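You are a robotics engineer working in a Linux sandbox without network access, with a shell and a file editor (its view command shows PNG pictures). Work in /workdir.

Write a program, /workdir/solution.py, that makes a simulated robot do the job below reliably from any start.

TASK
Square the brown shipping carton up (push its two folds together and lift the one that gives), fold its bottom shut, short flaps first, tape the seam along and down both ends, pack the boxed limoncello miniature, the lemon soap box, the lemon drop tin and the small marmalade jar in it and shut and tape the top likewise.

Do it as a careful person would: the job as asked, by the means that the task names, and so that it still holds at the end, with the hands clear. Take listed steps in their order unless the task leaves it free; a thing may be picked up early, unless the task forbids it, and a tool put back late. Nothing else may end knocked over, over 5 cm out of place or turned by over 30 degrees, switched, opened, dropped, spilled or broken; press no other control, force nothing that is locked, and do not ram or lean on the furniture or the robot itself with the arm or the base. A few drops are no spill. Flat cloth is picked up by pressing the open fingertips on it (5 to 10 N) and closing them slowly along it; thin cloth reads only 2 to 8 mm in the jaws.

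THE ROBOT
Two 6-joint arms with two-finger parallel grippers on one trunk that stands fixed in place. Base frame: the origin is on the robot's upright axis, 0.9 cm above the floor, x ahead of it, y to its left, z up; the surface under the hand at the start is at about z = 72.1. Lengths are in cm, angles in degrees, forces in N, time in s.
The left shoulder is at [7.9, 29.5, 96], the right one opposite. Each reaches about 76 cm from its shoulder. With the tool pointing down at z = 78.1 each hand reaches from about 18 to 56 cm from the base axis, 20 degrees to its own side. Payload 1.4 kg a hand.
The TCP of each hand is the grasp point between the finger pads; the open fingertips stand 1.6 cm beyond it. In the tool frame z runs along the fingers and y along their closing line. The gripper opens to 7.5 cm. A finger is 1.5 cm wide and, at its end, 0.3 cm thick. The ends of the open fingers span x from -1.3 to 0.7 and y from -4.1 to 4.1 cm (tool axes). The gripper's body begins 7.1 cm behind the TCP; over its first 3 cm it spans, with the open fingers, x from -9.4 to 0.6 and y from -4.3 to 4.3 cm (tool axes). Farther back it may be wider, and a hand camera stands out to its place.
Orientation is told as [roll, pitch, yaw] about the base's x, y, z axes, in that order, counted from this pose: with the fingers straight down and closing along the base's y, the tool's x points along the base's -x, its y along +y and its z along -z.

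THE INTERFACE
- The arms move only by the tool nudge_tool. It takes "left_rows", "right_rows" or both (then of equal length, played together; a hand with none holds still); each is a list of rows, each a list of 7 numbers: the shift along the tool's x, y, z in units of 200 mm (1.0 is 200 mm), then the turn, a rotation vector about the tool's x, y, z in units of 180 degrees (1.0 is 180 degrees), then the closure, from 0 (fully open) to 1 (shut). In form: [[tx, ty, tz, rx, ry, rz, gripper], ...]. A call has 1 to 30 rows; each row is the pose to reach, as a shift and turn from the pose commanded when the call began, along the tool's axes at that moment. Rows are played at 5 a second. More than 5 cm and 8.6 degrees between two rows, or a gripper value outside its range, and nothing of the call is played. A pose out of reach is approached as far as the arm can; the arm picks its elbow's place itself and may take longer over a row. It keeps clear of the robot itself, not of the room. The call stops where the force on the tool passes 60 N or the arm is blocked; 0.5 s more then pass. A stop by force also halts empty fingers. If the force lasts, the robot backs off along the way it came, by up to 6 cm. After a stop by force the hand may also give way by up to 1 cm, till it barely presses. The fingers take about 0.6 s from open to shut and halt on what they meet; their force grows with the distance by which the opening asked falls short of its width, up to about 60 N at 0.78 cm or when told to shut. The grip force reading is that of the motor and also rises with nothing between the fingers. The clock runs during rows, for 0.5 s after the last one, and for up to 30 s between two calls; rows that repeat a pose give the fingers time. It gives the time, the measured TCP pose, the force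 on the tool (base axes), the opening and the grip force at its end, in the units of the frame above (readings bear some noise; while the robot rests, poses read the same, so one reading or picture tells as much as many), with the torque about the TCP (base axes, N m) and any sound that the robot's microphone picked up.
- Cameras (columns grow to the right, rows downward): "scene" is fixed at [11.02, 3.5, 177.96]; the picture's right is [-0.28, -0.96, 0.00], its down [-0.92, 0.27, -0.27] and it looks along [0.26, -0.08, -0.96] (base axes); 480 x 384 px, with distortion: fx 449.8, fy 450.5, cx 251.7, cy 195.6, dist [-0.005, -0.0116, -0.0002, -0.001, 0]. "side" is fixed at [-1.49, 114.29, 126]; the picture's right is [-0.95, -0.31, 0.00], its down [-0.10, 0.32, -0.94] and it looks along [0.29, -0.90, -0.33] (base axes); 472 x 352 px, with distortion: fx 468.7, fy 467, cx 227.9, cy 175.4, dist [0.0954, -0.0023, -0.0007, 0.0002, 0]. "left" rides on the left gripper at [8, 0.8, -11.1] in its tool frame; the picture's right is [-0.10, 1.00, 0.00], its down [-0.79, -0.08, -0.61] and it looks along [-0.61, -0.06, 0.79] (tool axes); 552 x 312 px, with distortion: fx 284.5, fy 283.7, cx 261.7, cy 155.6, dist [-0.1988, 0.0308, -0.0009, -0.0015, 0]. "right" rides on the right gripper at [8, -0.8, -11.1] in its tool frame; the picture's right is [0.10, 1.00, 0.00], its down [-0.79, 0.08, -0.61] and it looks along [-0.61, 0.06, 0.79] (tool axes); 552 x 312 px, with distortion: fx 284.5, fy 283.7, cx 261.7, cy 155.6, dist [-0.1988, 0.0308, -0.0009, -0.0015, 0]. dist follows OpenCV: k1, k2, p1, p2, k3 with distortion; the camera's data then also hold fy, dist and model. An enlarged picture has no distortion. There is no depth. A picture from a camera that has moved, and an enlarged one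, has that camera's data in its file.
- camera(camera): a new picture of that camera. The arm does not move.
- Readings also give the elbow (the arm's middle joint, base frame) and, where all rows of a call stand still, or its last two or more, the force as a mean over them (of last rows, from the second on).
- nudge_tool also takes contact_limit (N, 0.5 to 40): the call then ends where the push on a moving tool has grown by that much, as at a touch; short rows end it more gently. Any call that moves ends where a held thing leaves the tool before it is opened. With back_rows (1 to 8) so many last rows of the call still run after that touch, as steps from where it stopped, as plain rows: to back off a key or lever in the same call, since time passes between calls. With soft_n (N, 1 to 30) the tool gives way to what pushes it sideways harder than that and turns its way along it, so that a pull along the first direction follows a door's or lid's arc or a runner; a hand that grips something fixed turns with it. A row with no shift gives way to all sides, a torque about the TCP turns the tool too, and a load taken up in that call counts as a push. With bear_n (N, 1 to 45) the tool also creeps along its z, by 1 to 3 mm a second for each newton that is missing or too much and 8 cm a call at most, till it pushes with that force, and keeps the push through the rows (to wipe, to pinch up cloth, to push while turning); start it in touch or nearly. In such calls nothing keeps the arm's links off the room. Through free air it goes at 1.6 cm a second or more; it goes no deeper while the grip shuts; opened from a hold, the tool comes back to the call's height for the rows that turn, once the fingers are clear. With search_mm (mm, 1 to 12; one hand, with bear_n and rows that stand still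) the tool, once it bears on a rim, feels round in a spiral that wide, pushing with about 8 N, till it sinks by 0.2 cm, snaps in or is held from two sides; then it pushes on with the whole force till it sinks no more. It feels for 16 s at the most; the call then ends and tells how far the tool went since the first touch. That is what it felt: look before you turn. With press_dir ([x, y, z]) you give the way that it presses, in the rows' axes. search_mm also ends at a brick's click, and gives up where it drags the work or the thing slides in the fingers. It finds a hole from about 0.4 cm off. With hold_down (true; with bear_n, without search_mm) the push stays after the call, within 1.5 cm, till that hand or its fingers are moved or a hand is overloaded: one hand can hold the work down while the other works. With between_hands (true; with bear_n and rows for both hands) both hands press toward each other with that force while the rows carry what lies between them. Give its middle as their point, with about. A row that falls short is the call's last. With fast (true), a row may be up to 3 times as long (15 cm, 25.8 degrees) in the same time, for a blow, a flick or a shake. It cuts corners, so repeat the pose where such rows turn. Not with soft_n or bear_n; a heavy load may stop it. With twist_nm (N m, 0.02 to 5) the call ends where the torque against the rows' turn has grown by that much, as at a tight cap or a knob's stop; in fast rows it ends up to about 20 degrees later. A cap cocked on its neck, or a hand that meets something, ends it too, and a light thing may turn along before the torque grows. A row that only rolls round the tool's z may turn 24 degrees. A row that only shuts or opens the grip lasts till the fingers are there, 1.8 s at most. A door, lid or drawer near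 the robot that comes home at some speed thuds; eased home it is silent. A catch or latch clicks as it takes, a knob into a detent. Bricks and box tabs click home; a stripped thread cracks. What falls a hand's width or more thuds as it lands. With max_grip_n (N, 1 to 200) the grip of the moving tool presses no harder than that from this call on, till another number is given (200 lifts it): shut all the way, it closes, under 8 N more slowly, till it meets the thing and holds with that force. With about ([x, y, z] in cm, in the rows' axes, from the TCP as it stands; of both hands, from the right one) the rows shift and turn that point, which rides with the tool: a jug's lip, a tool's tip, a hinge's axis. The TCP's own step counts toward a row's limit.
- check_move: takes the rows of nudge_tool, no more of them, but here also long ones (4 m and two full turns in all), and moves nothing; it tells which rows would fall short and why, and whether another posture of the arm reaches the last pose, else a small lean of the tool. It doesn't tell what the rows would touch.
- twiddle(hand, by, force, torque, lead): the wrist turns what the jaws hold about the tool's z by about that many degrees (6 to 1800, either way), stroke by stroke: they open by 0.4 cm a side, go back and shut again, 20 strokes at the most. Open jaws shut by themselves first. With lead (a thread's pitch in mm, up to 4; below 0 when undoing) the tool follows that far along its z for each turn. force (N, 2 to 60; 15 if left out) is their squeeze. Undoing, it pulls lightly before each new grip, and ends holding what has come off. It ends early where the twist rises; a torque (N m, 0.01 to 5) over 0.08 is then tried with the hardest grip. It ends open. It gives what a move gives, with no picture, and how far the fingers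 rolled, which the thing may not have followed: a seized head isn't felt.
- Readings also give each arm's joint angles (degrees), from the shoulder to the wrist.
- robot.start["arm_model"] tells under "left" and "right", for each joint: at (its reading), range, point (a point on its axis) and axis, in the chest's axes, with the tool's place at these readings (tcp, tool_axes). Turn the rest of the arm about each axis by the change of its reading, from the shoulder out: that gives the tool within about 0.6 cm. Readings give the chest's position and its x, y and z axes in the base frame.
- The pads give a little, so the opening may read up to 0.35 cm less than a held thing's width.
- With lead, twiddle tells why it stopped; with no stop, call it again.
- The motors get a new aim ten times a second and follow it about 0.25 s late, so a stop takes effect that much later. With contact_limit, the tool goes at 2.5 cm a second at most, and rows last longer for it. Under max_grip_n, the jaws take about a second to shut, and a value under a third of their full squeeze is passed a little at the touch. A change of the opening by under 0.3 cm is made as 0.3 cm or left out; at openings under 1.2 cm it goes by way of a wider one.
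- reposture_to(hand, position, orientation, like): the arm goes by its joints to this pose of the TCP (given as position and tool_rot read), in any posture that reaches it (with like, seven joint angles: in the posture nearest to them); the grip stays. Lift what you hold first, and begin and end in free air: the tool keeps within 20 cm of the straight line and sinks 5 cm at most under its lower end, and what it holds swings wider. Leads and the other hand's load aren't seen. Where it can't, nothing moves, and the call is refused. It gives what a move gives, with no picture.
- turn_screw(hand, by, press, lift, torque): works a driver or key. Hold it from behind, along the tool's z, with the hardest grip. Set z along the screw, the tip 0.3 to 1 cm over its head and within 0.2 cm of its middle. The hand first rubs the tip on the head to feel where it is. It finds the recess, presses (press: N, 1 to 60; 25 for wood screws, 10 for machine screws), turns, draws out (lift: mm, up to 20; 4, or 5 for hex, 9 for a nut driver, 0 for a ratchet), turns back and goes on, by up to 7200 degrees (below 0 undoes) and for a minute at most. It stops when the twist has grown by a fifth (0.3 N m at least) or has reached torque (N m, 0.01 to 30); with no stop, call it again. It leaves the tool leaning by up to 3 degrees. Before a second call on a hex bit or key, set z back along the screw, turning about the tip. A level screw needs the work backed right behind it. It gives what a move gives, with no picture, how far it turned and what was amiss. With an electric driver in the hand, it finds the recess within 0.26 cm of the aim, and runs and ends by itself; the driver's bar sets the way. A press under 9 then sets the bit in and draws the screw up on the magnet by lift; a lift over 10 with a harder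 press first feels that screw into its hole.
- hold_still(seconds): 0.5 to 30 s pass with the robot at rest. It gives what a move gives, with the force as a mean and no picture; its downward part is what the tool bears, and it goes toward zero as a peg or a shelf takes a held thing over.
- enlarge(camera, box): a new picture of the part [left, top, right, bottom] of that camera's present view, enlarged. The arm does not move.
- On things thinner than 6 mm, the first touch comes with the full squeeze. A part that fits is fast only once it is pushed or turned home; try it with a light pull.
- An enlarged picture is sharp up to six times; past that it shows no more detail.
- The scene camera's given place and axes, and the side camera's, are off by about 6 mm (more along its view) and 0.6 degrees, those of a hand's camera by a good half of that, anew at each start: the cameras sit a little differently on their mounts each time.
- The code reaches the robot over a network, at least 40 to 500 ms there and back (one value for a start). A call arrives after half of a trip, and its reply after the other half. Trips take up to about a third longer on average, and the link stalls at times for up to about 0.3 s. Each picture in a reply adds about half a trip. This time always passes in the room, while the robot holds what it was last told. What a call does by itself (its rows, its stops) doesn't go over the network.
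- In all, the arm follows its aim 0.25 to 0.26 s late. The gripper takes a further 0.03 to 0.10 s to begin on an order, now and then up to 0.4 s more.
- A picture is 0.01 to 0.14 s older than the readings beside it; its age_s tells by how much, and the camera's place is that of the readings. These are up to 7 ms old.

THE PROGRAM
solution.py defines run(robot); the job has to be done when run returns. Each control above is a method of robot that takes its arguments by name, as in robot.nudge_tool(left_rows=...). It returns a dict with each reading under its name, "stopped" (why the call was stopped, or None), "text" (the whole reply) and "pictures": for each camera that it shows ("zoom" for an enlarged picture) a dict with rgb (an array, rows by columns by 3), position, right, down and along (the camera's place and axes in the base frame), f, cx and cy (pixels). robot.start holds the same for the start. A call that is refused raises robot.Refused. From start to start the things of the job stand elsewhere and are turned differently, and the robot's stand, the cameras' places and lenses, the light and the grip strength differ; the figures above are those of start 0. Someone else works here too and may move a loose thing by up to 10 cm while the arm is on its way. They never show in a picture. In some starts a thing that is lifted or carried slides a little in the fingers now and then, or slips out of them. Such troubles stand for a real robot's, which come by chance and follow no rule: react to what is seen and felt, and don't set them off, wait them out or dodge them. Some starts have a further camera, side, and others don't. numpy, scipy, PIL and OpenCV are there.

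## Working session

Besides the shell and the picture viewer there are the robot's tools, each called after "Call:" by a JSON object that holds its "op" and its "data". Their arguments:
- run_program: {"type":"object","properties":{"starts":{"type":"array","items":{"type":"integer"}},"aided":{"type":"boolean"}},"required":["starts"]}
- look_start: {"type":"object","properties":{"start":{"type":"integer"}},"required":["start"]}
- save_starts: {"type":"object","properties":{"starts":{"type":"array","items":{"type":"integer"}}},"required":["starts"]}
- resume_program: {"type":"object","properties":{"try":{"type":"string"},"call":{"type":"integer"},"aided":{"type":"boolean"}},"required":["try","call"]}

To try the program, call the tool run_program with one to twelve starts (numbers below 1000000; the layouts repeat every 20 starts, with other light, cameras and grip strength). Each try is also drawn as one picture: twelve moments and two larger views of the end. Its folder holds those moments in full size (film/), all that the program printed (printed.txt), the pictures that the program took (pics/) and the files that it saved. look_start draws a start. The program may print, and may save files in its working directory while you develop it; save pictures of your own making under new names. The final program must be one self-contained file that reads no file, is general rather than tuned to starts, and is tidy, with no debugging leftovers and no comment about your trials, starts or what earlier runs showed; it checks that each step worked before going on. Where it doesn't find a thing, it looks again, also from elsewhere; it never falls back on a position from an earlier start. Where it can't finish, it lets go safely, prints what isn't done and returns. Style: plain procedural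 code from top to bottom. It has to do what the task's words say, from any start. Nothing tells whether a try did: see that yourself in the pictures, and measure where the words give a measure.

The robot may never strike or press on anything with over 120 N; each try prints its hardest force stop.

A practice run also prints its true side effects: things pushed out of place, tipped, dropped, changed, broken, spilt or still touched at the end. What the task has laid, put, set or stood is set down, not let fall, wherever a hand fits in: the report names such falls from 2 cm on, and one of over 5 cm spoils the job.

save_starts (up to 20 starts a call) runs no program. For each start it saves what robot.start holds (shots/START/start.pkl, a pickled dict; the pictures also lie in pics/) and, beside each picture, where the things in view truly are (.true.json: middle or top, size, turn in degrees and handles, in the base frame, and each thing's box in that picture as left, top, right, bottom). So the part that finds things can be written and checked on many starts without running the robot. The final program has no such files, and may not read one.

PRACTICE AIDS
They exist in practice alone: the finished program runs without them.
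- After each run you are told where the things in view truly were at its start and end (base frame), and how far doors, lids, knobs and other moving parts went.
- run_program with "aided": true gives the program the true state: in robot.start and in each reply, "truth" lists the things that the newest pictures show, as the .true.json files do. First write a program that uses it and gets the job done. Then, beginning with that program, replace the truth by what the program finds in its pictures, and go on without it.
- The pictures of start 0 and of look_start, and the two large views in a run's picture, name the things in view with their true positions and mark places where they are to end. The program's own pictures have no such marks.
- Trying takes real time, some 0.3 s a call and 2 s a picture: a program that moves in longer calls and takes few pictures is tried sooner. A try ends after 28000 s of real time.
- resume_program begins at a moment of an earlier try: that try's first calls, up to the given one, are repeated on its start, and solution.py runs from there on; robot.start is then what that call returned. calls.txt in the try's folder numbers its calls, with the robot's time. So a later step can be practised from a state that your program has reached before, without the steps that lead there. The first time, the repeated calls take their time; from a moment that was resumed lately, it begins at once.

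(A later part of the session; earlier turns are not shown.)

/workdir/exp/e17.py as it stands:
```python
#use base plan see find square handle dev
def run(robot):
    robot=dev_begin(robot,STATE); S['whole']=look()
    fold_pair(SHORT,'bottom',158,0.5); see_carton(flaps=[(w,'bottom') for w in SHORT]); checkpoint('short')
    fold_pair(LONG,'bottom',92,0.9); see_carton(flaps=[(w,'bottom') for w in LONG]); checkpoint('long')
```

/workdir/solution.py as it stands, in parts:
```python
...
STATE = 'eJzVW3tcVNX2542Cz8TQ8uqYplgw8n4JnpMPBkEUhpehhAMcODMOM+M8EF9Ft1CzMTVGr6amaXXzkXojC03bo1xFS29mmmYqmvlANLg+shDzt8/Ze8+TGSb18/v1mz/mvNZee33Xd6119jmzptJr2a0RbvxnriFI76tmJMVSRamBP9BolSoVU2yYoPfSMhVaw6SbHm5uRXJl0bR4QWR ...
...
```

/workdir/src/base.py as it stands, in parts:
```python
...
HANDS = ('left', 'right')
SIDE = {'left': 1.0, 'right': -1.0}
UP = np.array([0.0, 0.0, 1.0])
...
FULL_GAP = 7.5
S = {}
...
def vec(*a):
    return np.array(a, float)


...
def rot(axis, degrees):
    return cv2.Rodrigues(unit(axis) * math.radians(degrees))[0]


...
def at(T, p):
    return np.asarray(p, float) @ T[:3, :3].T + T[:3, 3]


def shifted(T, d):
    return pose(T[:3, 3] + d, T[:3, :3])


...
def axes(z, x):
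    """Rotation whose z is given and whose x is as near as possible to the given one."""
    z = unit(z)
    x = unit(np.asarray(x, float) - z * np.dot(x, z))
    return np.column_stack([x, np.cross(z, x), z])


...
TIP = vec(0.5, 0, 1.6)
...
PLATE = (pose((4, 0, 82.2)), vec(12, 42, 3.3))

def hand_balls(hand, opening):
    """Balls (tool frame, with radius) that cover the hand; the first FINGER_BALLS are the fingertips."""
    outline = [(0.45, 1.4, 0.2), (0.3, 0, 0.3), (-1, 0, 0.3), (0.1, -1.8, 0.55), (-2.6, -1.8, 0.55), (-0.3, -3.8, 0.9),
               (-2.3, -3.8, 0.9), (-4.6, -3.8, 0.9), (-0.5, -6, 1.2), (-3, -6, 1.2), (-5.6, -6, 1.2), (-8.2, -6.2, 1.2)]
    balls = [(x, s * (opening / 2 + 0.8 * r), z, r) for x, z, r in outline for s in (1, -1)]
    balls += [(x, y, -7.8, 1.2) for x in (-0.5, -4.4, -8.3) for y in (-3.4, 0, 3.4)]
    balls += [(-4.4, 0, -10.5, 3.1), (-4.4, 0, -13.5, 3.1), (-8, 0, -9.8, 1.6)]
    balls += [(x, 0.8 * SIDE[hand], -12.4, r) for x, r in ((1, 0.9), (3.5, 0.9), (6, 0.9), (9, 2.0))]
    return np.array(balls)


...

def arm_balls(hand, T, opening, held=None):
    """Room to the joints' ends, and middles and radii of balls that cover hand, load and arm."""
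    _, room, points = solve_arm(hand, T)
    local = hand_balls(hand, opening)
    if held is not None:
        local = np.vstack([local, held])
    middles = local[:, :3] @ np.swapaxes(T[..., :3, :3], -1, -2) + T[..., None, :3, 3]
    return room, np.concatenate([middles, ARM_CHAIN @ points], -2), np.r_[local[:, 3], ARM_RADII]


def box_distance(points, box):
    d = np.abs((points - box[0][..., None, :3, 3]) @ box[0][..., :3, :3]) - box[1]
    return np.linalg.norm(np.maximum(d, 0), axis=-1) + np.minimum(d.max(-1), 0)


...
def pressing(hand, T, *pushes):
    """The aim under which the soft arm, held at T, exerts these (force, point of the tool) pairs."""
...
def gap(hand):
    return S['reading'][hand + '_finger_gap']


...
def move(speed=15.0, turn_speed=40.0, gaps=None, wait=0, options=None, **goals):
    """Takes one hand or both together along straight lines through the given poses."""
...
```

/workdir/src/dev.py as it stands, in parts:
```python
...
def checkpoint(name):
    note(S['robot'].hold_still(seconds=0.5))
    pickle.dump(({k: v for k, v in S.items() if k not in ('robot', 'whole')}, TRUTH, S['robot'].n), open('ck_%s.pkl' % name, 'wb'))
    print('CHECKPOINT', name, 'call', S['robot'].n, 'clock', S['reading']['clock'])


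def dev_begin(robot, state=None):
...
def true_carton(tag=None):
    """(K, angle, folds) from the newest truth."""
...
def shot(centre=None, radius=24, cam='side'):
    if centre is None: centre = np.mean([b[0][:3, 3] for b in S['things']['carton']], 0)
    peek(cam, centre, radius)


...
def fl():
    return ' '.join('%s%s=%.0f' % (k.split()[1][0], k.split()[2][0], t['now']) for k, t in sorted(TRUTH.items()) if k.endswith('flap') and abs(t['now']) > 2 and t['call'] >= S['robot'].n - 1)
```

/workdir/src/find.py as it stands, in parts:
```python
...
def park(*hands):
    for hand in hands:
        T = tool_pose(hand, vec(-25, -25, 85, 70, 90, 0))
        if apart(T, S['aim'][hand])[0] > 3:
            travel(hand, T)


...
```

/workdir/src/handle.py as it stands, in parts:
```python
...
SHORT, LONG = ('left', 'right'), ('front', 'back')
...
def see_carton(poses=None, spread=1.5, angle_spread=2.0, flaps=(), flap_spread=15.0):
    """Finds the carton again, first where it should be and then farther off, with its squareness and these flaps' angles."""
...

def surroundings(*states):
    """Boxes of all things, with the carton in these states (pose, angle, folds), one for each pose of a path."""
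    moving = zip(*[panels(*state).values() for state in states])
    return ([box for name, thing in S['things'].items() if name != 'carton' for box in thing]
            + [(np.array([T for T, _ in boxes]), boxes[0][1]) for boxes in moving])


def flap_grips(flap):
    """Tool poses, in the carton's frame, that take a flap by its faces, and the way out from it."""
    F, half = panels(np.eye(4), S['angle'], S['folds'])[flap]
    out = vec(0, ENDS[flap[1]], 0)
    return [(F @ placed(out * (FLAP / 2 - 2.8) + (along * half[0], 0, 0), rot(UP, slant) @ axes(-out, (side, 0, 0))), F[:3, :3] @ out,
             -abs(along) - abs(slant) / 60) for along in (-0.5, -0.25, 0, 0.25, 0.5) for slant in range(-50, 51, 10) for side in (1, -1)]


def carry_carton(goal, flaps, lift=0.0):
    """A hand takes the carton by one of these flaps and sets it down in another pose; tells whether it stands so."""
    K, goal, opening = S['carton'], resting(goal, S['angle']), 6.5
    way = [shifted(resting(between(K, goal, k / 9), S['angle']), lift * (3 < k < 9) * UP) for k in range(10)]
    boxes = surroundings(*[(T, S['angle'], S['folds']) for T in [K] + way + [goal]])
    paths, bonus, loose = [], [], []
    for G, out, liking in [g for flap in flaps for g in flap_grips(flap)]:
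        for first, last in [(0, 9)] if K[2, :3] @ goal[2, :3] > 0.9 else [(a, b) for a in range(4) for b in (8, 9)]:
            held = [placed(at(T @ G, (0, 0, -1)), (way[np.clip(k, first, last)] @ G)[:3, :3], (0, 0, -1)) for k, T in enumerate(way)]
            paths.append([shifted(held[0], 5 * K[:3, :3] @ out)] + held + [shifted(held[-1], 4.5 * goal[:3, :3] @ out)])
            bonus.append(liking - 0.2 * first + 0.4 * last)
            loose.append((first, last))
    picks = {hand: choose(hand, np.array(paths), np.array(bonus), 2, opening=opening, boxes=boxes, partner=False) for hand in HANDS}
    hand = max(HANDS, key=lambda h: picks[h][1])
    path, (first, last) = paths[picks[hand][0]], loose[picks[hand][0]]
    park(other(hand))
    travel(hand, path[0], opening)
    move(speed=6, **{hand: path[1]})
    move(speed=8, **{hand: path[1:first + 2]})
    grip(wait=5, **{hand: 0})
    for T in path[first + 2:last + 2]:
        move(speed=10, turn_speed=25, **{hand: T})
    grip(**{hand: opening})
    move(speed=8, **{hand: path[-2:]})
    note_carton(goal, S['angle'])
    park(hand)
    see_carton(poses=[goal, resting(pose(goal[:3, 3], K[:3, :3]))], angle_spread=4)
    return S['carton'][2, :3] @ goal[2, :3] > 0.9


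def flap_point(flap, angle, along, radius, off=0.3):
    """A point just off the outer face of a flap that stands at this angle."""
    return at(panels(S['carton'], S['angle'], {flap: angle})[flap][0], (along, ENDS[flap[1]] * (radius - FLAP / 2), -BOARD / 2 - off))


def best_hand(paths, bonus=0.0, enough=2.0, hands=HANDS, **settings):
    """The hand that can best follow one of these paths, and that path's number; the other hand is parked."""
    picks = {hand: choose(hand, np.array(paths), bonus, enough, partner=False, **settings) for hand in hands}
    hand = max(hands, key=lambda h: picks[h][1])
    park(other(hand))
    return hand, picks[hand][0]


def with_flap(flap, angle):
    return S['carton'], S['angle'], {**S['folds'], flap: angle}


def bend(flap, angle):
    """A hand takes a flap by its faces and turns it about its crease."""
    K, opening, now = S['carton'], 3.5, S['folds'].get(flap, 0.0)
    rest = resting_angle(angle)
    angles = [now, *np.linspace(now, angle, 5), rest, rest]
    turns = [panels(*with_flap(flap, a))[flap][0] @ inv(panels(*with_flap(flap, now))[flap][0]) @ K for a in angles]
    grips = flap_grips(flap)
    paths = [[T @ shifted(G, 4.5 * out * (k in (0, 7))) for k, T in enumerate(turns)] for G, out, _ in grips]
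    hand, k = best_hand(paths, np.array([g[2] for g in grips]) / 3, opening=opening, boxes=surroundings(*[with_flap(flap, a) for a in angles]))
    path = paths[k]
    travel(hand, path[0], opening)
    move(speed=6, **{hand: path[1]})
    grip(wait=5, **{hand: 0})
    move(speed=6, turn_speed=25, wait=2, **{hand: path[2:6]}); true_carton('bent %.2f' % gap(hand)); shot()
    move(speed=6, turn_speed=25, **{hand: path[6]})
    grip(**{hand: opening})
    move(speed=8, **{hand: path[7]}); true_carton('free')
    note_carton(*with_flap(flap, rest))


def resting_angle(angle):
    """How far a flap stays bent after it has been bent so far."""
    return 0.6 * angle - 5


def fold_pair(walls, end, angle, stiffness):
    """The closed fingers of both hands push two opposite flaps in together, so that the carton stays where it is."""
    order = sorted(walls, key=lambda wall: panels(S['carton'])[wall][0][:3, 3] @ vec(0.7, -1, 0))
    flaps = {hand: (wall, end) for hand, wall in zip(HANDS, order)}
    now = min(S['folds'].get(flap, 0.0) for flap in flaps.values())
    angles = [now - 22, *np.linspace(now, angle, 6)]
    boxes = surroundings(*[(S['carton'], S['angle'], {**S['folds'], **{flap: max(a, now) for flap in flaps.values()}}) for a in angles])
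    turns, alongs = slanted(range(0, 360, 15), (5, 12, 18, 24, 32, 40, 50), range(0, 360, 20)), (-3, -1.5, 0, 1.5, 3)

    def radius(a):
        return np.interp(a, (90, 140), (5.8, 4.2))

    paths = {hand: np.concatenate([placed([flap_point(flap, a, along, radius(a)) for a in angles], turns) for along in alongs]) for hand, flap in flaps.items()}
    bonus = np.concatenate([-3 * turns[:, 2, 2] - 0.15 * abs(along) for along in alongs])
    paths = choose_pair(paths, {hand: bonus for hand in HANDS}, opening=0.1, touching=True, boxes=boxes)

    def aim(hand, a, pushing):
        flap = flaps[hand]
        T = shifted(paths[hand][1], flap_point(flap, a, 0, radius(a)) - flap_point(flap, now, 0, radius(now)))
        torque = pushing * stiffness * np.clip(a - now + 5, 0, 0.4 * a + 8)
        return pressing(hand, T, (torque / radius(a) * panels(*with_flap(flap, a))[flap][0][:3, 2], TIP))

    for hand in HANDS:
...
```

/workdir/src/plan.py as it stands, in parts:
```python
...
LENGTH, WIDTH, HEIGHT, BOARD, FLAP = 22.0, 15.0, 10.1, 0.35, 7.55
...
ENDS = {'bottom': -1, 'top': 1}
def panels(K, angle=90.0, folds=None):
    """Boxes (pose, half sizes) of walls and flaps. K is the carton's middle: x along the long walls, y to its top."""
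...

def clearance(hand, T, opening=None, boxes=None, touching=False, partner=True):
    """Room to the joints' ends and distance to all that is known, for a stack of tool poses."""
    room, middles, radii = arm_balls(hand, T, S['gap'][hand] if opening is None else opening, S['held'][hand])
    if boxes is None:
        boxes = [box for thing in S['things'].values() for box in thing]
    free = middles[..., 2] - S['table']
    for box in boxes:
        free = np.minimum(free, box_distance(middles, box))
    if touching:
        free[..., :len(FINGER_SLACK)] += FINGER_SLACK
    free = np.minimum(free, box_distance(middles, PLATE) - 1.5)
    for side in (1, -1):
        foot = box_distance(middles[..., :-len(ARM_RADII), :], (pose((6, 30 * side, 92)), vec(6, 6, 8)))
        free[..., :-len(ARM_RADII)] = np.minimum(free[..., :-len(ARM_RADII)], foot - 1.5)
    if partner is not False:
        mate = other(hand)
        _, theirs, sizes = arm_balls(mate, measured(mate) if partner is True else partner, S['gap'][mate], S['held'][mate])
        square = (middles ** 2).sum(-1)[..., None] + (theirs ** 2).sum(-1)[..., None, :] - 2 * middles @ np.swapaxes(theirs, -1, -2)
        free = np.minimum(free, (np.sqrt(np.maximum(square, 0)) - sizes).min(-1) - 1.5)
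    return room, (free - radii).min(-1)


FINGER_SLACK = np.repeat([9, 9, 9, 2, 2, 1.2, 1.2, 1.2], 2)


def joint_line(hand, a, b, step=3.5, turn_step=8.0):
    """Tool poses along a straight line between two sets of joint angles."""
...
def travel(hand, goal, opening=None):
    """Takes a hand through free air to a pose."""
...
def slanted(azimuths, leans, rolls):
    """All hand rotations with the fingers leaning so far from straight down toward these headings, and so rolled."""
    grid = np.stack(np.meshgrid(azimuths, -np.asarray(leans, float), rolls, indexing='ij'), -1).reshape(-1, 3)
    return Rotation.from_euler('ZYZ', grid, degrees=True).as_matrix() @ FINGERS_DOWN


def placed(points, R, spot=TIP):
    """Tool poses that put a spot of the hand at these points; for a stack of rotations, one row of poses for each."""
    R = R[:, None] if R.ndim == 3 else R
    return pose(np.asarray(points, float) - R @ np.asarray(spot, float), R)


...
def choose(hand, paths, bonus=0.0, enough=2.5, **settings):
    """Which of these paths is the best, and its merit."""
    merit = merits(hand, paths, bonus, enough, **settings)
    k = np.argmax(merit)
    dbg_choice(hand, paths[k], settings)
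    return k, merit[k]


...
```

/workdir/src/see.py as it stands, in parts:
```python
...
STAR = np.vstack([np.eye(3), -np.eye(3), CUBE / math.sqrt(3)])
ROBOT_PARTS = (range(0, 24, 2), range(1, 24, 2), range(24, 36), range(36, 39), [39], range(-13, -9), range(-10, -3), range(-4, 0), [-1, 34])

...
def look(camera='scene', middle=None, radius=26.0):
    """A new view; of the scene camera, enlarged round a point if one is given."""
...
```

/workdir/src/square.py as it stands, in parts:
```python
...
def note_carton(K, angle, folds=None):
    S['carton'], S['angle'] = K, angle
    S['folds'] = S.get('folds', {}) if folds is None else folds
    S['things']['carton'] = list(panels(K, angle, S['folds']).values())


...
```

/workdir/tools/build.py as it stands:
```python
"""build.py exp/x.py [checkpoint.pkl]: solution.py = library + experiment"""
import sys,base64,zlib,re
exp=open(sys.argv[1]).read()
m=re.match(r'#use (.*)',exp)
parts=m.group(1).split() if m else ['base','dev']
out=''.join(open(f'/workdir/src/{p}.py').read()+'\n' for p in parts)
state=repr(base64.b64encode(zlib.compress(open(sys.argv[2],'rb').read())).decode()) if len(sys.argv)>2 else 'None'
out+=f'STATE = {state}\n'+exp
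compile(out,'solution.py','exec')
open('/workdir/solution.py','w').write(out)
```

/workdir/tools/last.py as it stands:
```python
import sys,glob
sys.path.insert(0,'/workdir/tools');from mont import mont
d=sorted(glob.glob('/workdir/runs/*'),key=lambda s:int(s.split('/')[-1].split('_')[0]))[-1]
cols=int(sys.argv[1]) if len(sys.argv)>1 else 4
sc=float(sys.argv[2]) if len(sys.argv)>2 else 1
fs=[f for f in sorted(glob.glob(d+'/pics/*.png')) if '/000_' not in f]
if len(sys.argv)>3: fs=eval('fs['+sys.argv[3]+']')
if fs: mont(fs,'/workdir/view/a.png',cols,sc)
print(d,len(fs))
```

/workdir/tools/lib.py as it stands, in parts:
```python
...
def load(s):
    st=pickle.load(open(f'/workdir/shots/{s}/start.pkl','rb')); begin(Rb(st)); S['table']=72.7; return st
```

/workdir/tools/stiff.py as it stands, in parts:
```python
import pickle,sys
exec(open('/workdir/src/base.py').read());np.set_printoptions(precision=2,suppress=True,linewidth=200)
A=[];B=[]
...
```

Call:
{"op": "resume_program", "data": {"try": "040_start15", "call": 166, "aided": true}}

```text
start 15: the program crashed; ended at 497 s after 26 calls; force stops 0; side effects: none; picture: runs/042_start15/film.png
truly, at the start (base frame, cm): brown shipping carton middle [49.6, -11.7, 72.2], turned -96.0 degrees; boxed limoncello miniature middle [62.2, 21.3, 74.7], turned 172.0 degrees; brown shipping carton inside top [45.1, -11.2, 79.9], turned -96.0 degrees; lemon soap box middle [63.9, 29.9, 74.3], turned 172.0 degrees; lemon drop tin middle [64.5, 9.8, 74.2], turned 169.0 degrees; small marmalade jar middle [55.7, 11.5, 74.8], turned 169.0 degrees; brown shipping carton front bottom flap middle [40.7, -10.8, 72.2], turned to 0.0 degrees (shut 90.0, open 0.0); brown shipping carton back bottom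 flap middle [39.2, -25.7, 73.1], turned to 0.0 degrees (shut 90.0, open 0.0); brown shipping carton left bottom flap middle [41.5, -7.3, 72.8], turned to 0.0 degrees (shut 90.0, open 0.0); brown shipping carton back wall middle [48.0, -26.6, 73.1], turned to 178.0 degrees (shut 90.0, open 0.0); brown shipping carton left wall middle [49.9, -8.2, 72.8], turned to 2.0 degrees (shut 90.0, open 0.0); terracotta tile middle [45.8, 64.3, 72.5], turned -88.0 degrees; brown shipping carton front top flap middle [58.4, -12.6, 72.2], turned to 0.0 degrees (shut 90.0, open 0.0); brown shipping carton left top flap middle [58.4, -9.1, 72.8], turned to 0.0 degrees (shut 90.0, open 0.0); brown shipping carton back top flap middle [56.9, -27.5, 73.1], turned to 0.0 degrees (shut 90.0, open 0.0); folded blue t-shirt middle [65.2, 64.1, 77.2], turned -87.0 degrees
truly, at the end (base frame, cm): brown shipping carton middle [39.0, -9.8, 84.7], turned -146.0 degrees; boxed limoncello miniature middle [62.2, 21.3, 74.7], turned 172.0 degrees; brown shipping carton inside top [43.3, -16.2, 89.1], turned -146.0 degrees; lemon soap box middle [63.9, 29.9, 74.3], turned 172.0 degrees; lemon drop tin middle [64.5, 9.8, 74.2], turned 169.0 degrees; small marmalade jar middle [55.7, 11.5, 74.8], turned 169.0 degrees; brown shipping carton back bottom flap middle [47.2, -22.7, 93.5], turned to 1.4 degrees (shut 90.0, open 0.0); brown shipping carton right bottom flap middle [37.1, -20.6, 88.9], turned to 96.7 degrees (shut 90.0, open 0.0); brown shipping carton right wall middle [33.9, -22.6, 84.7], turned to 88.0 degrees (shut 90.0, open 0.0); brown shipping carton front bottom flap middle [39.1, -9.9, 93.5], turned to 1.1 degrees (shut 90.0, open 0.0); brown shipping carton back wall middle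 [47.3, -22.8, 84.7], turned to 92.0 degrees (shut 90.0, open 0.0)
truly, parts that move: brown shipping carton front bottom flap turns from 90 (shut) to 0 (open) degrees: 0 at the start, -1.3 to 4.6 on the way, 1.1 at the end; brown shipping carton back bottom flap turns from 90 (shut) to 0 (open) degrees: 0 at the start, -1.5 to 12.9 on the way, 1.4 at the end; brown shipping carton left bottom flap turns from 90 (shut) to 0 (open) degrees: 0 at the start, 0 to 116.4 on the way, 65.4 at the end; brown shipping carton back wall turns from 90 (shut) to 0 (open) degrees: 178 at the start, 90 to 178 on the way, 92 at the end; brown shipping carton left wall turns from 90 (shut) to 0 (open) degrees: 2 at the start, 2 to 90 on the way, 88 at the end; brown shipping carton front top flap turns from 90 (shut) to 0 (open) degrees: 0 at the start, -9.7 to 0.2 on the way, 0.2 at the end; brown shipping carton left top flap turns from 90 (shut) to 0 (open) degrees: 0 at the start, -0.1 to 0 on the way, -0.1 at the end; brown shipping carton back top flap turns from 90 (shut) to 0 (open) degrees: 0 at the start, 0 to 1.3 on the way, 0.7 at the end
   choose l free 1.4 room 12 z (0.11 -0.39 -0.91) q (33 45 76 41 74 100)
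   choose r free 1.8 room 22 z (0.18 0.10 -0.98) q (11 26 98 44 86 -58)
[170] 43 carton (45.3 -16.2 84.7) e az -90 z 0.00 fz -1.00 nz 0.00 ang 85.8  rb=43 bb=-2 lb=40
[171] 82 carton (45.4 -16.3 84.7) e az -90 z 0.00 fz -1.00 nz -0.00 ang 87.1  rb=76 fb=-1 bb=-2 lb=73
[172] 120 carton (45.4 -16.4 84.7) e az -90 z 0.00 fz -1.00 nz 0.00 ang 87.4  rb=121 fb=-1 bb=-2 lb=116
[173] 158 carton (45.8 -15.5 84.7) e az -91 z 0.00 fz -1.00 nz -0.00 ang 90.0  rb=171 fb=-1 bb=-2 lb=114 ft=-1
[176] free carton (45.7 -16.3 84.7) e az -89 z -0.00 fz -1.00 nz 0.00 ang 87.4  rb=98 fb=-1 bb=-2 lb=66
   seen (45.9 -16.0 83.9) az -89 (87.6 89.4 97.8) share 0.60 wide 0.2
CHECKPOINT short call 180 clock 455.7
   choose l free 1.5 room 46 z (0.66 -0.38 -0.64) q (61 44 79 12 113 -59)
   choose r free 2.3 room 15 z (0.22 0.22 -0.95) q (7 26 94 46 79 84)
[183] 6 carton (45.6 -16.4 84.7) e az -91 z 0.00 fz -1.00 nz 0.01 ang 89.1  rb=97 fb=5 bb=8 lb=66 bt=1
[184] 35 carton (46.1 -17.0 84.7) e az -90 z -0.00 fz -1.00 nz 0.00 ang 88.5  rb=97 fb=3 bb=10 lb=66 bt=1
[185] 63 carton (46.6 -17.2 84.7) e az -88 z 0.00 fz -1.00 nz 0.00 ang 87.4  rb=97 bb=13 lb=66 bt=1 ft=-1
[186] 92 carton (47.7 -17.1 84.6) e az -88 z 0.00 fz -1.00 nz 0.00 ang 87.4  rb=97 bb=13 lb=67 ft=-10
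[189] free carton (44.1 -14.7 89.6) e az -105 z -0.08 fz -1.00 nz -0.04 ang 87.4  rb=97 bb=10 lb=66 ft=-1
Traceback (most recent call last):
  File "solution.py", line 1257, in run
    fold_pair(LONG,'bottom',92,0.9); see_carton(flaps=[(w,'bottom') for w in LONG]); checkpoint('long')
                                     ~~~~~~~~~~^^^^^^^^^^^^^^^^^^^^^^^^^^^^^^^^^^^^
  File "solution.py", line 949, in see_carton
    raise Failed('the carton is not to be seen')
<run_path>.Failed: the carton is not to be seen
```

```bash
cd /workdir; python tools/last.py 4 1 '1:4'; python -c "
import pickle,numpy as np
for n,r,aim in pickle.load(open('runs/042_start15/log.pkl','rb')):
    if 171<=n<=173: print(n,r['left_position'],aim['left'][:3,3].round(1),r['left_force'],r['right_position'],aim['right'][:3,3].round(1),r['right_force'])
"
```

```text
/workdir/runs/042_start15 3
171 [45.31, -10.98, 93.62] [44.6 -8.7 89.2] [0.1, 1.5, 5.6] [45.32, -21.86, 92.41] [ 45.1 -20.9  90.6] [-0.4, -0.3, 3.3]
172 [45.37, -10.47, 90.11] [44.3 -5.2 84.2] [1.9, -4.1, 6.0] [45.22, -22.71, 88.21] [ 44.2 -24.   86.9] [-4.7, 1.4, 1.7]
173 [46.09, -8.92, 90.2] [44.9 -0.7 82.5] [-0.4, -8.0, 9.2] [44.67, -25.7, 86.76] [ 43.8 -28.9  85.9] [2.1, 9.2, 3.0]
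```

View /workdir/view/a.png

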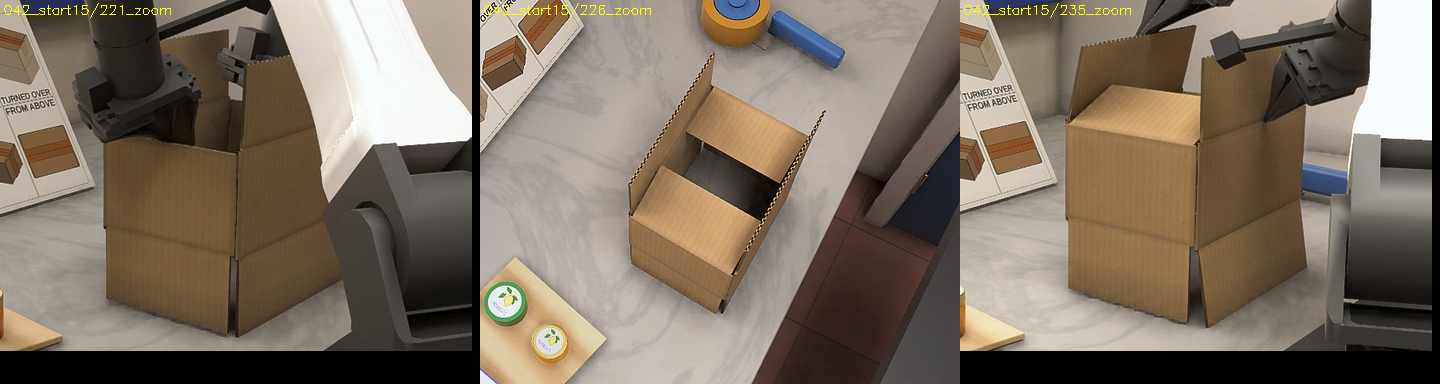

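```bash
cd /workdir; python - <<'E'
s=open('src/base.py').read()
a=s.index('def hand_balls'); b=s.index('def arm_balls')
s=s[:a]+'''FINGER = np.array([(0.45, 1.4, 0.2), (0.3, 0, 0.3), (-1, 0, 0.3), (-1.8, -0.9, 0.4), (0.1, -1.8, 0.55), (-2.6, -1.8, 0.55), (-0.1, -2.8, 0.7),
                   (-3.6, -2.8, 0.7), (-0.3, -3.8, 0.9), (-2.3, -3.8, 0.9), (-4.6, -3.8, 0.9), (-6.3, -5, 1), (-0.5, -6, 1.2), (-3, -6, 1.2),
                   (-5.6, -6, 1.2), (-8.2, -6.2, 1.2)])
PALM = 2 * len(FINGER)


def hand_balls(hand, opening):
    """Balls (tool frame, with radius) that cover the hand: the fingers from their tips on, then from PALM on the rest."""
    balls = [(x, s * (opening / 2 + 0.8 * r), z, r) for x, z, r in FINGER for s in (1, -1)]
    balls += [(x, y, -7.8, 1.2) for x in (-0.5, -4.4, -8.3) for y in (-3.4, 0, 3.4)]
    balls += [(-4.4, 0, -10.5, 3.1), (-4.4, 0, -13.5, 3.1), (-8, 0, -9.8, 1.6)]
    balls += [(x, 0.8 * SIDE[hand], -12.4, r) for x, r in ((1, 0.9), (3.5, 0.9), (6, 0.9), (9, 2.0))]
    return np.array(balls)


'''+s[b:]
open('src/base.py','w').write(s)
s=open('src/see.py').read()
s=s.replace("ROBOT_PARTS = (range(0, 24, 2), range(1, 24, 2), range(24, 36), range(36, 39), [39], range(-13, -9), range(-10, -3), range(-4, 0), [-1, 34])",
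"ROBOT_PARTS = (range(0, PALM, 2), range(1, PALM, 2), range(PALM, PALM + 12), range(PALM + 12, PALM + 15), [PALM + 15],\n               range(-13, -9), range(-10, -3), range(-4, 0), [-1, PALM + 10])")
open('src/see.py','w').write(s)
s=open('src/plan.py').read()
s=s.replace('''        free[..., :len(FINGER_SLACK)] += FINGER_SLACK
''','''        free[..., :PALM] = (free[..., :PALM] - radii[:PALM]) * np.repeat(8 / (1.8 - FINGER[:, 1]), 2) + radii[:PALM]
        free[..., :2] = 9
''')
s=s.replace('''FINGER_SLACK = np.repeat([9, 9, 9, 2, 2, 1.2, 1.2, 1.2], 2)


''','')
open('src/plan.py','w').write(s)
E
grep -n FINGER_BALLS src/*.py; python tools/build.py exp/e17.py runs/040_start15/ck_bent.pkl && time python tools/dry.py 15 v | tail -20
```

```text
   choose l free -0.0 room 22 z (0.51 -0.14 -0.85) q (46 40 79 33 106 47)
   choose r free 0.8 room 30 z (0.30 0.08 -0.95) q (7 22 104 36 88 -7)
   seen (45.5 -16.0 83.9) az -90 (86.7 89.8 89.8) share 1.00 wide 0.0
CHECKPOINT short call 180 clock 0.0
   choose l free 1.8 room 11 z (0.20 -0.35 -0.91) q (54 50 56 51 88 -105)
   choose r free -1.0 room 11 z (0.20 0.74 -0.64) q (1 34 91 36 43 14)
   seen (45.5 -16.0 83.9) az -90 (86.7 50.2 50.2) share 1.00 wide 0.0
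CHECKPOINT long call 193 clock 0.0
dry ok
real	0m10.027s
user	0m9.442s
sys	0m0.752s
```

```bash
cd /workdir; python - <<'E'
s=open('src/plan.py').read()
s=s.replace("def clearance(hand, T, opening=None, boxes=None, touching=False, partner=True):\n    \"\"\"Room to the joints' ends and distance to all that is known, for a stack of tool poses.\"\"\"",
"def clearance(hand, T, opening=None, boxes=None, touching=False, partner=True, handled=()):\n    \"\"\"Room to the joints' ends and distance to all that is known, for a stack of tool poses; fingers may meet handled boxes.\"\"\"")
s=s.replace('''    free = np.minimum(free, box_distance(middles, PLATE) - 1.5)
''','''    for box in handled:
        free[..., PALM:] = np.minimum(free[..., PALM:], box_distance(middles[..., PALM:, :], box) + 1)
    free = np.minimum(free, box_distance(middles, PLATE) - 1.5)
''')
open('src/plan.py','w').write(s)
s=open('src/handle.py').read()
a=s.index('def surroundings'); b=s.index('def flap_grips')
s=s[:a]+'''def surroundings(states, handled=()):
    """Settings for the clearance of a path along which the carton goes through these states (pose, angle, folds)."""
    shapes = [panels(*state) for state in states]
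    moving = {name: (np.array([shape[name][0] for shape in shapes]), half) for name, (_, half) in shapes[0].items()}
    still = [box for name, thing in S['things'].items() if name != 'carton' for box in thing]
    return {'boxes': still + [box for name, box in moving.items() if name not in handled], 'handled': [moving[name] for name in handled]}


'''+s[b:]
s=s.replace("boxes = surroundings(*[(T, S['angle'], S['folds']) for T in [K] + way + [goal]])","scene = surroundings([(T, S['angle'], S['folds']) for T in [K] + way + [goal]])")
s=s.replace("opening=opening, boxes=boxes, partner=False)","opening=opening, partner=False, **scene)")
s=s.replace("boxes=surroundings(*[with_flap(flap, a) for a in angles]))","**surroundings([with_flap(flap, a) for a in angles]))")
s=s.replace("boxes = surroundings(*[(S['carton'], S['angle'], {**S['folds'], **{flap: max(a, now) for flap in flaps.values()}}) for a in angles])",
 "scene = surroundings([(S['carton'], S['angle'], {**S['folds'], **{flap: max(a, now) for flap in flaps.values()}}) for a in angles], flaps.values())")
s=s.replace("touching=True, boxes=boxes)","touching=True, **scene)")
s+='''

def hold_short_flaps(end):
    """The right hand lays the slanting edge of its fingers across both short flaps and presses them flat."""
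    flaps = [(wall, end) for wall in SHORT]
    K = S['carton']
    ahead = np.sign(K[0, 2]) * K[:3, 2]
    middle = at(K, (0, ENDS[end] * (HEIGHT / 2 - BOARD), 0))
    paths, bonus = [], []
    for way in (K[:3, 0], -K[:3, 0]):
        for lean in (25, 30, 35, 40):
            for sway in range(-20, 21, 5):
                for skew in (-10, 0, 10):
                    R = rot(UP, skew) @ rot(way, sway) @ rot(np.cross(way, UP), lean) @ axes(-UP, way)
                    for aside in (1, 2, 3, 4, 5):
                        T = placed(middle - 3.3 * way + aside * ahead, R, (-4.9, 0, -3.0))
                        paths.append([shifted(T, 5.5 * UP), T])
                        bonus.append(lean / 30)
    pressed = {**S['folds'], **{flap: 92 for flap in flaps}, near_flap(end): 40}
    k, _ = choose('right', np.array(paths), np.array(bonus), 1, opening=0.1, partner=False,
                  **surroundings([(K, S['angle'], S['folds']), (K, S['angle'], pressed)], flaps))
    travel('right', paths[k][0], 0.1)
    move(speed=5, wait=1, right=pressing('right', paths[k][1], (-6 * UP, vec(-2, 0, 0))))
    note_carton(K, S['angle'], {**S['folds'], **{flap: 88 for flap in flaps}})
    return paths[k][0]


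def near_flap(end):
    return min(((wall, end) for wall in LONG), key=lambda flap: panels(S['carton'])[flap][0][0, 3])


def push_flap(hand, flap, angle, stiffness):
    now, radius = S['folds'].get(flap, 0.0), 6.0
    angles = [now - 22, *np.linspace(now, angle, 4)]
    turns = slanted(range(0, 360, 15), (20, 30, 40, 50, 60), range(0, 360, 20))
    paths = placed([flap_point(flap, a, 0, radius) for a in angles], turns)
    path = paths[choose(hand, paths, opening=0.1, touching=True, **surroundings([with_flap(flap, max(a, now)) for a in angles], [flap]))[0]]
    travel(hand, path[0], 0.1)
    move(speed=5, wait=1, **{hand: [pressing(hand, T, (stiffness * (0.4 * a + 8) / radius * panels(*with_flap(flap, a))[flap][0][:3, 2], TIP))
                                    for T, a in zip(path[1:], angles[1:])]})
    return path
'''
open('src/handle.py','w').write(s)
E
cat > exp/e17.py <<'E'
#use base plan see find square handle dev
def run(robot):
    robot=dev_begin(robot,STATE); S['whole']=look()
    fold_pair(SHORT,'bottom',118,0.5); see_carton(flaps=[(w,'bottom') for w in SHORT]); checkpoint('short')
    above=hold_short_flaps('bottom'); true_carton('held'); shot()
    A=near_flap('bottom'); path=push_flap('left',A,48,0.8); true_carton('A'); shot()
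    move(left=list(path[::-1])); move(right=above,speed=6); true_carton('free'); note_carton(*with_flap(A,22)); park(*HANDS)
    see_carton(flaps=[(w,'bottom') for w in LONG]); checkpoint('caught')
    fold_pair(LONG,'bottom',92,0.8); see_carton(flaps=[(w,'bottom') for w in LONG]); checkpoint('long')
E
python tools/build.py exp/e17.py runs/040_start15/ck_bent.pkl && time python tools/dry.py 15 v | tail -20
```

```text
   choose l free 1.6 room 13 z (0.22 -0.22 -0.95) q (40 49 60 53 88 95)
   choose r free 2.4 room 15 z (0.08 0.04 -1.00) q (3 27 95 54 88 93)
   seen (45.5 -16.0 83.9) az -90 (86.7 65.8 65.8) share 1.00 wide 0.0
CHECKPOINT short call 180 clock 0.0
   choose r free 0.7 room 25 z (0.38 -0.44 -0.81) q (31 42 80 50 125 -66)
   choose l free -0.3 room 24 z (0.61 -0.61 -0.50) q (61 30 105 -15 104 -92)
   seen (45.5 -16.0 83.9) az -90 (86.7 22.0 0.0) share 1.00 wide 0.0
CHECKPOINT caught call 192 clock 0.0
   choose l free 1.0 room 31 z (0.26 -0.46 -0.85) q (53 42 72 35 86 -86)
   choose r free 5.3 room 10 z (0.15 0.15 -0.98) q (9 25 93 52 83 105)
   seen (45.5 -16.0 83.9) az -90 (86.7 50.2 50.2) share 1.00 wide 0.0
CHECKPOINT long call 205 clock 0.0
dry ok
real	0m13.018s
user	0m12.441s
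sys	0m0.756s
```

Call:
{"op": "resume_program", "data": {"try": "040_start15", "call": 166, "aided": true}}

```text
start 15: the program crashed; ended at 477 s after 21 calls; force stops 0; side effects: order carton front bottom is still touched; order carton left bottom is still touched; picture: runs/043_start15/film.png
truly, at the start (base frame, cm): brown shipping carton middle [49.6, -11.7, 72.2], turned -96.0 degrees; boxed limoncello miniature middle [62.2, 21.3, 74.7], turned 172.0 degrees; brown shipping carton inside top [45.1, -11.2, 79.9], turned -96.0 degrees; lemon soap box middle [63.9, 29.9, 74.3], turned 172.0 degrees; lemon drop tin middle [64.5, 9.8, 74.2], turned 169.0 degrees; small marmalade jar middle [55.7, 11.5, 74.8], turned 169.0 degrees; brown shipping carton front bottom flap middle [40.7, -10.8, 72.2], turned to 0.0 degrees (shut 90.0, open 0.0); brown shipping carton back bottom flap middle [39.2, -25.7, 73.1], turned to 0.0 degrees (shut 90.0, open 0.0); brown shipping carton left bottom flap middle [41.5, -7.3, 72.8], turned to 0.0 degrees (shut 90.0, open 0.0); brown shipping carton back wall middle [48.0, -26.6, 73.1], turned to 178.0 degrees (shut 90.0, open 0.0); brown shipping carton left wall middle [49.9, -8.2, 72.8], turned to 2.0 degrees (shut 90.0, open 0.0); terracotta tile middle [45.8, 64.3, 72.5], turned -88.0 degrees; brown shipping carton front top flap middle [58.4, -12.6, 72.2], turned to 0.0 degrees (shut 90.0, open 0.0); brown shipping carton left top flap middle [58.4, -9.1, 72.8], turned to 0.0 degrees (shut 90.0, open 0.0); brown shipping carton back top flap middle [56.9, -27.5, 73.1], turned to 0.0 degrees (shut 90.0, open 0.0); folded blue t-shirt middle [65.2, 64.1, 77.2], turned -87.0 degrees
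truly, at the end (base frame, cm): brown shipping carton middle [42.8, -17.3, 84.7], turned -63.0 degrees; boxed limoncello miniature middle [62.2, 21.3, 74.7], turned 172.0 degrees; lemon soap box middle [63.9, 29.9, 74.3], turned 172.0 degrees; lemon drop tin middle [64.5, 9.8, 74.2], turned 169.0 degrees; small marmalade jar middle [55.7, 11.5, 74.8], turned 169.0 degrees; brown shipping carton front bottom flap middle [42.9, -17.3, 93.5], turned to 1.6 degrees (shut 90.0, open 0.0); brown shipping carton right bottom flap middle [53.5, -20.9, 90.9], turned to 66.3 degrees (shut 90.0, open 0.0); brown shipping carton right wall middle [55.0, -24.1, 84.7], turned to 87.2 degrees (shut 90.0, open 0.0); brown shipping carton back wall middle [56.8, -10.9, 84.7], turned to 92.8 degrees (shut 90.0, open 0.0); brown shipping carton left bottom flap middle [46.2, -7.4, 87.9], turned to 111.5 degrees (shut 90.0, open 0.0); brown shipping carton back bottom flap middle [56.9, -10.9, 93.5], turned to -1.4 degrees (shut 90.0, open 0.0); brown shipping carton right top flap middle [54.9, -24.1, 76.2], turned to -0.0 degrees (shut 90.0, open 0.0); brown shipping carton front top flap middle [42.8, -17.3, 75.8], turned to 0.1 degrees (shut 90.0, open 0.0); brown shipping carton left wall middle [44.7, -4.2, 84.7], turned to 87.2 degrees (shut 90.0, open 0.0); brown shipping carton back top flap middle [56.8, -10.9, 75.8], turned to 0.2 degrees (shut 90.0, open 0.0); brown shipping carton left top flap middle [44.7, -4.2, 76.2], turned to 0.0 degrees (shut 90.0, open 0.0)
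truly, parts that move: brown shipping carton front bottom flap turns from 90 (shut) to 0 (open) degrees: 0 at the start, -1.3 to 1.7 on the way, 1.6 at the end; brown shipping carton back bottom flap turns from 90 (shut) to 0 (open) degrees: 0 at the start, -1.7 to 0 on the way, -1.4 at the end; brown shipping carton left bottom flap turns from 90 (shut) to 0 (open) degrees: 0 at the start, 0 to 130.7 on the way, 111.5 at the end; brown shipping carton back wall turns from 90 (shut) to 0 (open) degrees: 178 at the start, 92.6 to 178 on the way, 92.8 at the end; brown shipping carton left wall turns from 90 (shut) to 0 (open) degrees: 2 at the start, 2 to 87.4 on the way, 87.2 at the end; brown shipping carton front top flap turns from 90 (shut) to 0 (open) degrees: 0 at the start, 0 to 0.1 on the way, 0.1 at the end; brown shipping carton left top flap turns from 90 (shut) to 0 (open) degrees: 0 at the start, 0 to 0 on the way, 0 at the end; brown shipping carton back top flap turns from 90 (shut) to 0 (open) degrees: 0 at the start, -0.1 to 0.2 on the way, 0.2 at the end
   choose l free 1.6 room 13 z (0.22 -0.22 -0.95) q (40 49 60 53 88 95)
   choose r free 2.4 room 15 z (0.08 0.04 -1.00) q (3 27 95 54 88 93)
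[170] 35 carton (45.3 -16.7 84.7) e az -89 z -0.00 fz -1.00 nz -0.00 ang 85.8  rb=36 bb=-2 lb=31
[171] 63 carton (45.3 -16.8 84.7) e az -89 z 0.00 fz -1.00 nz 0.00 ang 86.1  rb=58 fb=-1 bb=-2 lb=53
[172] 90 carton (45.3 -16.8 84.7) e az -90 z -0.00 fz -1.00 nz 0.00 ang 87.4  rb=86 fb=-1 bb=-2 lb=86
[173] 118 carton (45.2 -16.8 84.7) e az -89 z 0.00 fz -1.00 nz 0.00 ang 87.3  rb=122 fb=-1 bb=-2 lb=131
[176] free carton (45.4 -16.6 84.7) e az -89 z -0.00 fz -1.00 nz 0.00 ang 87.4  rb=67 fb=-1 bb=-2 lb=72
   seen (45.5 -16.3 83.9) az -89 (87.4 67.1 66.3) share 0.68 wide 0.0
CHECKPOINT short call 180 clock 453.4
   choose r free 0.7 room 27 z (0.39 -0.43 -0.81) q (31 42 81 49 125 -67)
[182] held carton (45.3 -16.0 84.7) e az -89 z -0.00 fz -1.00 nz 0.00 ang 87.4  rb=67 fb=-1 bb=-2 lb=116
   choose l free -0.4 room 24 z (0.61 -0.61 -0.50) q (61 31 104 -14 104 -92)
[185] A carton (49.8 -14.1 84.7) e az -63 z 0.00 fz -1.00 nz -0.00 ang 87.2  rb=66 fb=2 bb=-1 lb=112
   [187] left hand out of reach, approached as far as the arm can: row 1 (row 1: the arm would meet the other arm; short by 1.1 cm and 2.0 degrees)
Traceback (most recent call last):
  File "solution.py", line 1303, in run
    move(left=list(path[::-1])); move(right=above,speed=6); true_carton('free'); note_carton(*with_flap(A,22)); park(*HANDS)
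    ~~~~^^^^^^^^^^^^^^^^^^^^^^^
  File "solution.py", line 296, in move
    return play(paths, gaps, **(options or {}))
  File "solution.py", line 274, in play
    raise Failed('a hand fell short')
<run_path>.Failed: a hand fell short
```

```bash
cd /workdir; python tools/last.py 4 0.9 '3:7'
```

```text
/workdir/runs/043_start15 2
```

View /workdir/view/a.png

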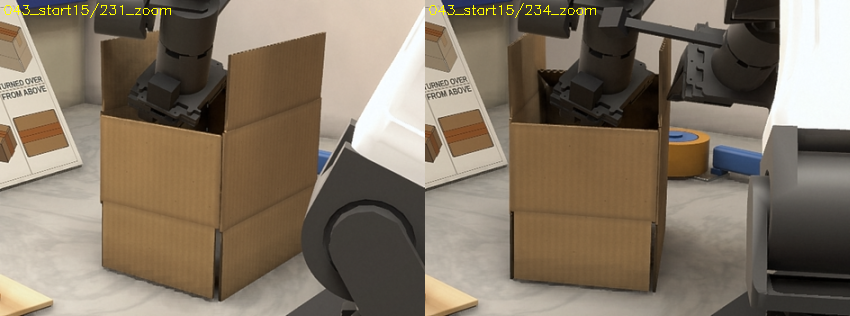

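```bash
cd /workdir; python - <<'E'
s=open('src/handle.py').read()
a=s.index('def hold_short_flaps')
s=s[:a]+'''def crease(flap, angle):
    """The open jaws go down over a bent flap and its wall and press the two together."""
    now, radius = S['folds'][flap], 4.6
    angles = [now - 25, now, 100, 125]
    inward = panels(S['carton'], S['angle'])[flap[0]][0][:3, 2]
    paths, spots, bonus = [], [], []
    for side in (1, -1):
        for along in (-4.5, -3, -1.5, 0, 1.5, 3, 4.5):
            for tilt in range(-30, 31, 5):
                for lean in (-8, 0, 8):
                    R = axes(-UP, np.cross(UP, side * inward)) @ rot((1, 0, 0), lean) @ rot((0, 1, 0), tilt)
                    spots.append((side, along))
                    paths.append(placed([flap_point(flap, a, along, radius) for a in angles], R, TIP + (0, side * 3.9, 0)))
                    bonus.append(-abs(tilt) / 30 - abs(lean) / 10)
    hand, k = best_hand(paths, np.array(bonus), opening=FULL_GAP, touching=True, **surroundings([with_flap(flap, max(a, now)) for a in angles], [flap]))
    path, (side, along) = list(paths[k]), spots[k]
    travel(hand, path[0], FULL_GAP)
    move(speed=4, **{hand: [pressing(hand, T, (-5 * (a > now) * UP, TIP)) for T, a in zip(path[1:], angles[1:])]})
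    opening = radius * math.sin(math.radians(angle)) + BOARD
    T = placed(flap_point(flap, angle, along, radius, 0), path[0][:3, :3], TIP + (0, side * opening / 2, 0))
    move(speed=3, gaps={hand: opening}, wait=4, **{hand: pressing(hand, T, (-4 * UP, TIP))}); print('pinched %.2f of %.2f' % (gap(hand), opening), fl(), end='; ')
    move(speed=3, gaps={hand: FULL_GAP}, **{hand: path[-1]})
    move(speed=8, **{hand: shifted(path[-1], 10 * UP)}); true_carton('free')
    note_carton(*with_flap(flap, resting_angle(angle)))
'''
open('src/handle.py','w').write(s)
E
cat > exp/e18.py <<'E'
#use base plan see find square handle dev
def run(robot):
    robot=dev_begin(robot,STATE); S['whole']=look(); S['verbose']=False
    for a in (140,148,156,164):
        for w in SHORT: crease((w,'bottom'),a)
        park(*HANDS); see_carton()
        bend(('back','bottom'),50); park(*HANDS)
        note_carton(*with_flap(('back','bottom'),true_carton()[2]['back','bottom'])); see_carton()
        if S['folds']['back','bottom']>12: break
    checkpoint('back')
    S['verbose']=True
    fold_pair(LONG,'bottom',92,0.8); see_carton(flaps=[(w,'bottom') for w in LONG]); checkpoint('long')
E
python tools/build.py exp/e18.py runs/043_start15/ck_short.pkl && time python tools/dry.py 15 v | tail -20
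```

```text
pinched 3.31 of 3.31 ; pinched 3.31 of 3.31 ; CHECKPOINT back call 204 clock 0.0
   choose l free 0.9 room 24 z (0.26 -0.46 -0.85) q (43 48 63 38 81 86)
   choose r free 2.9 room 42 z (0.45 0.45 -0.77) q (5 19 108 20 66 27)
   seen (45.5 -16.3 83.9) az -89 (87.4 50.2 50.2) share 1.00 wide 0.0
CHECKPOINT long call 217 clock 0.0
dry ok
real	0m6.325s
user	0m6.167s
sys	0m0.258s
```

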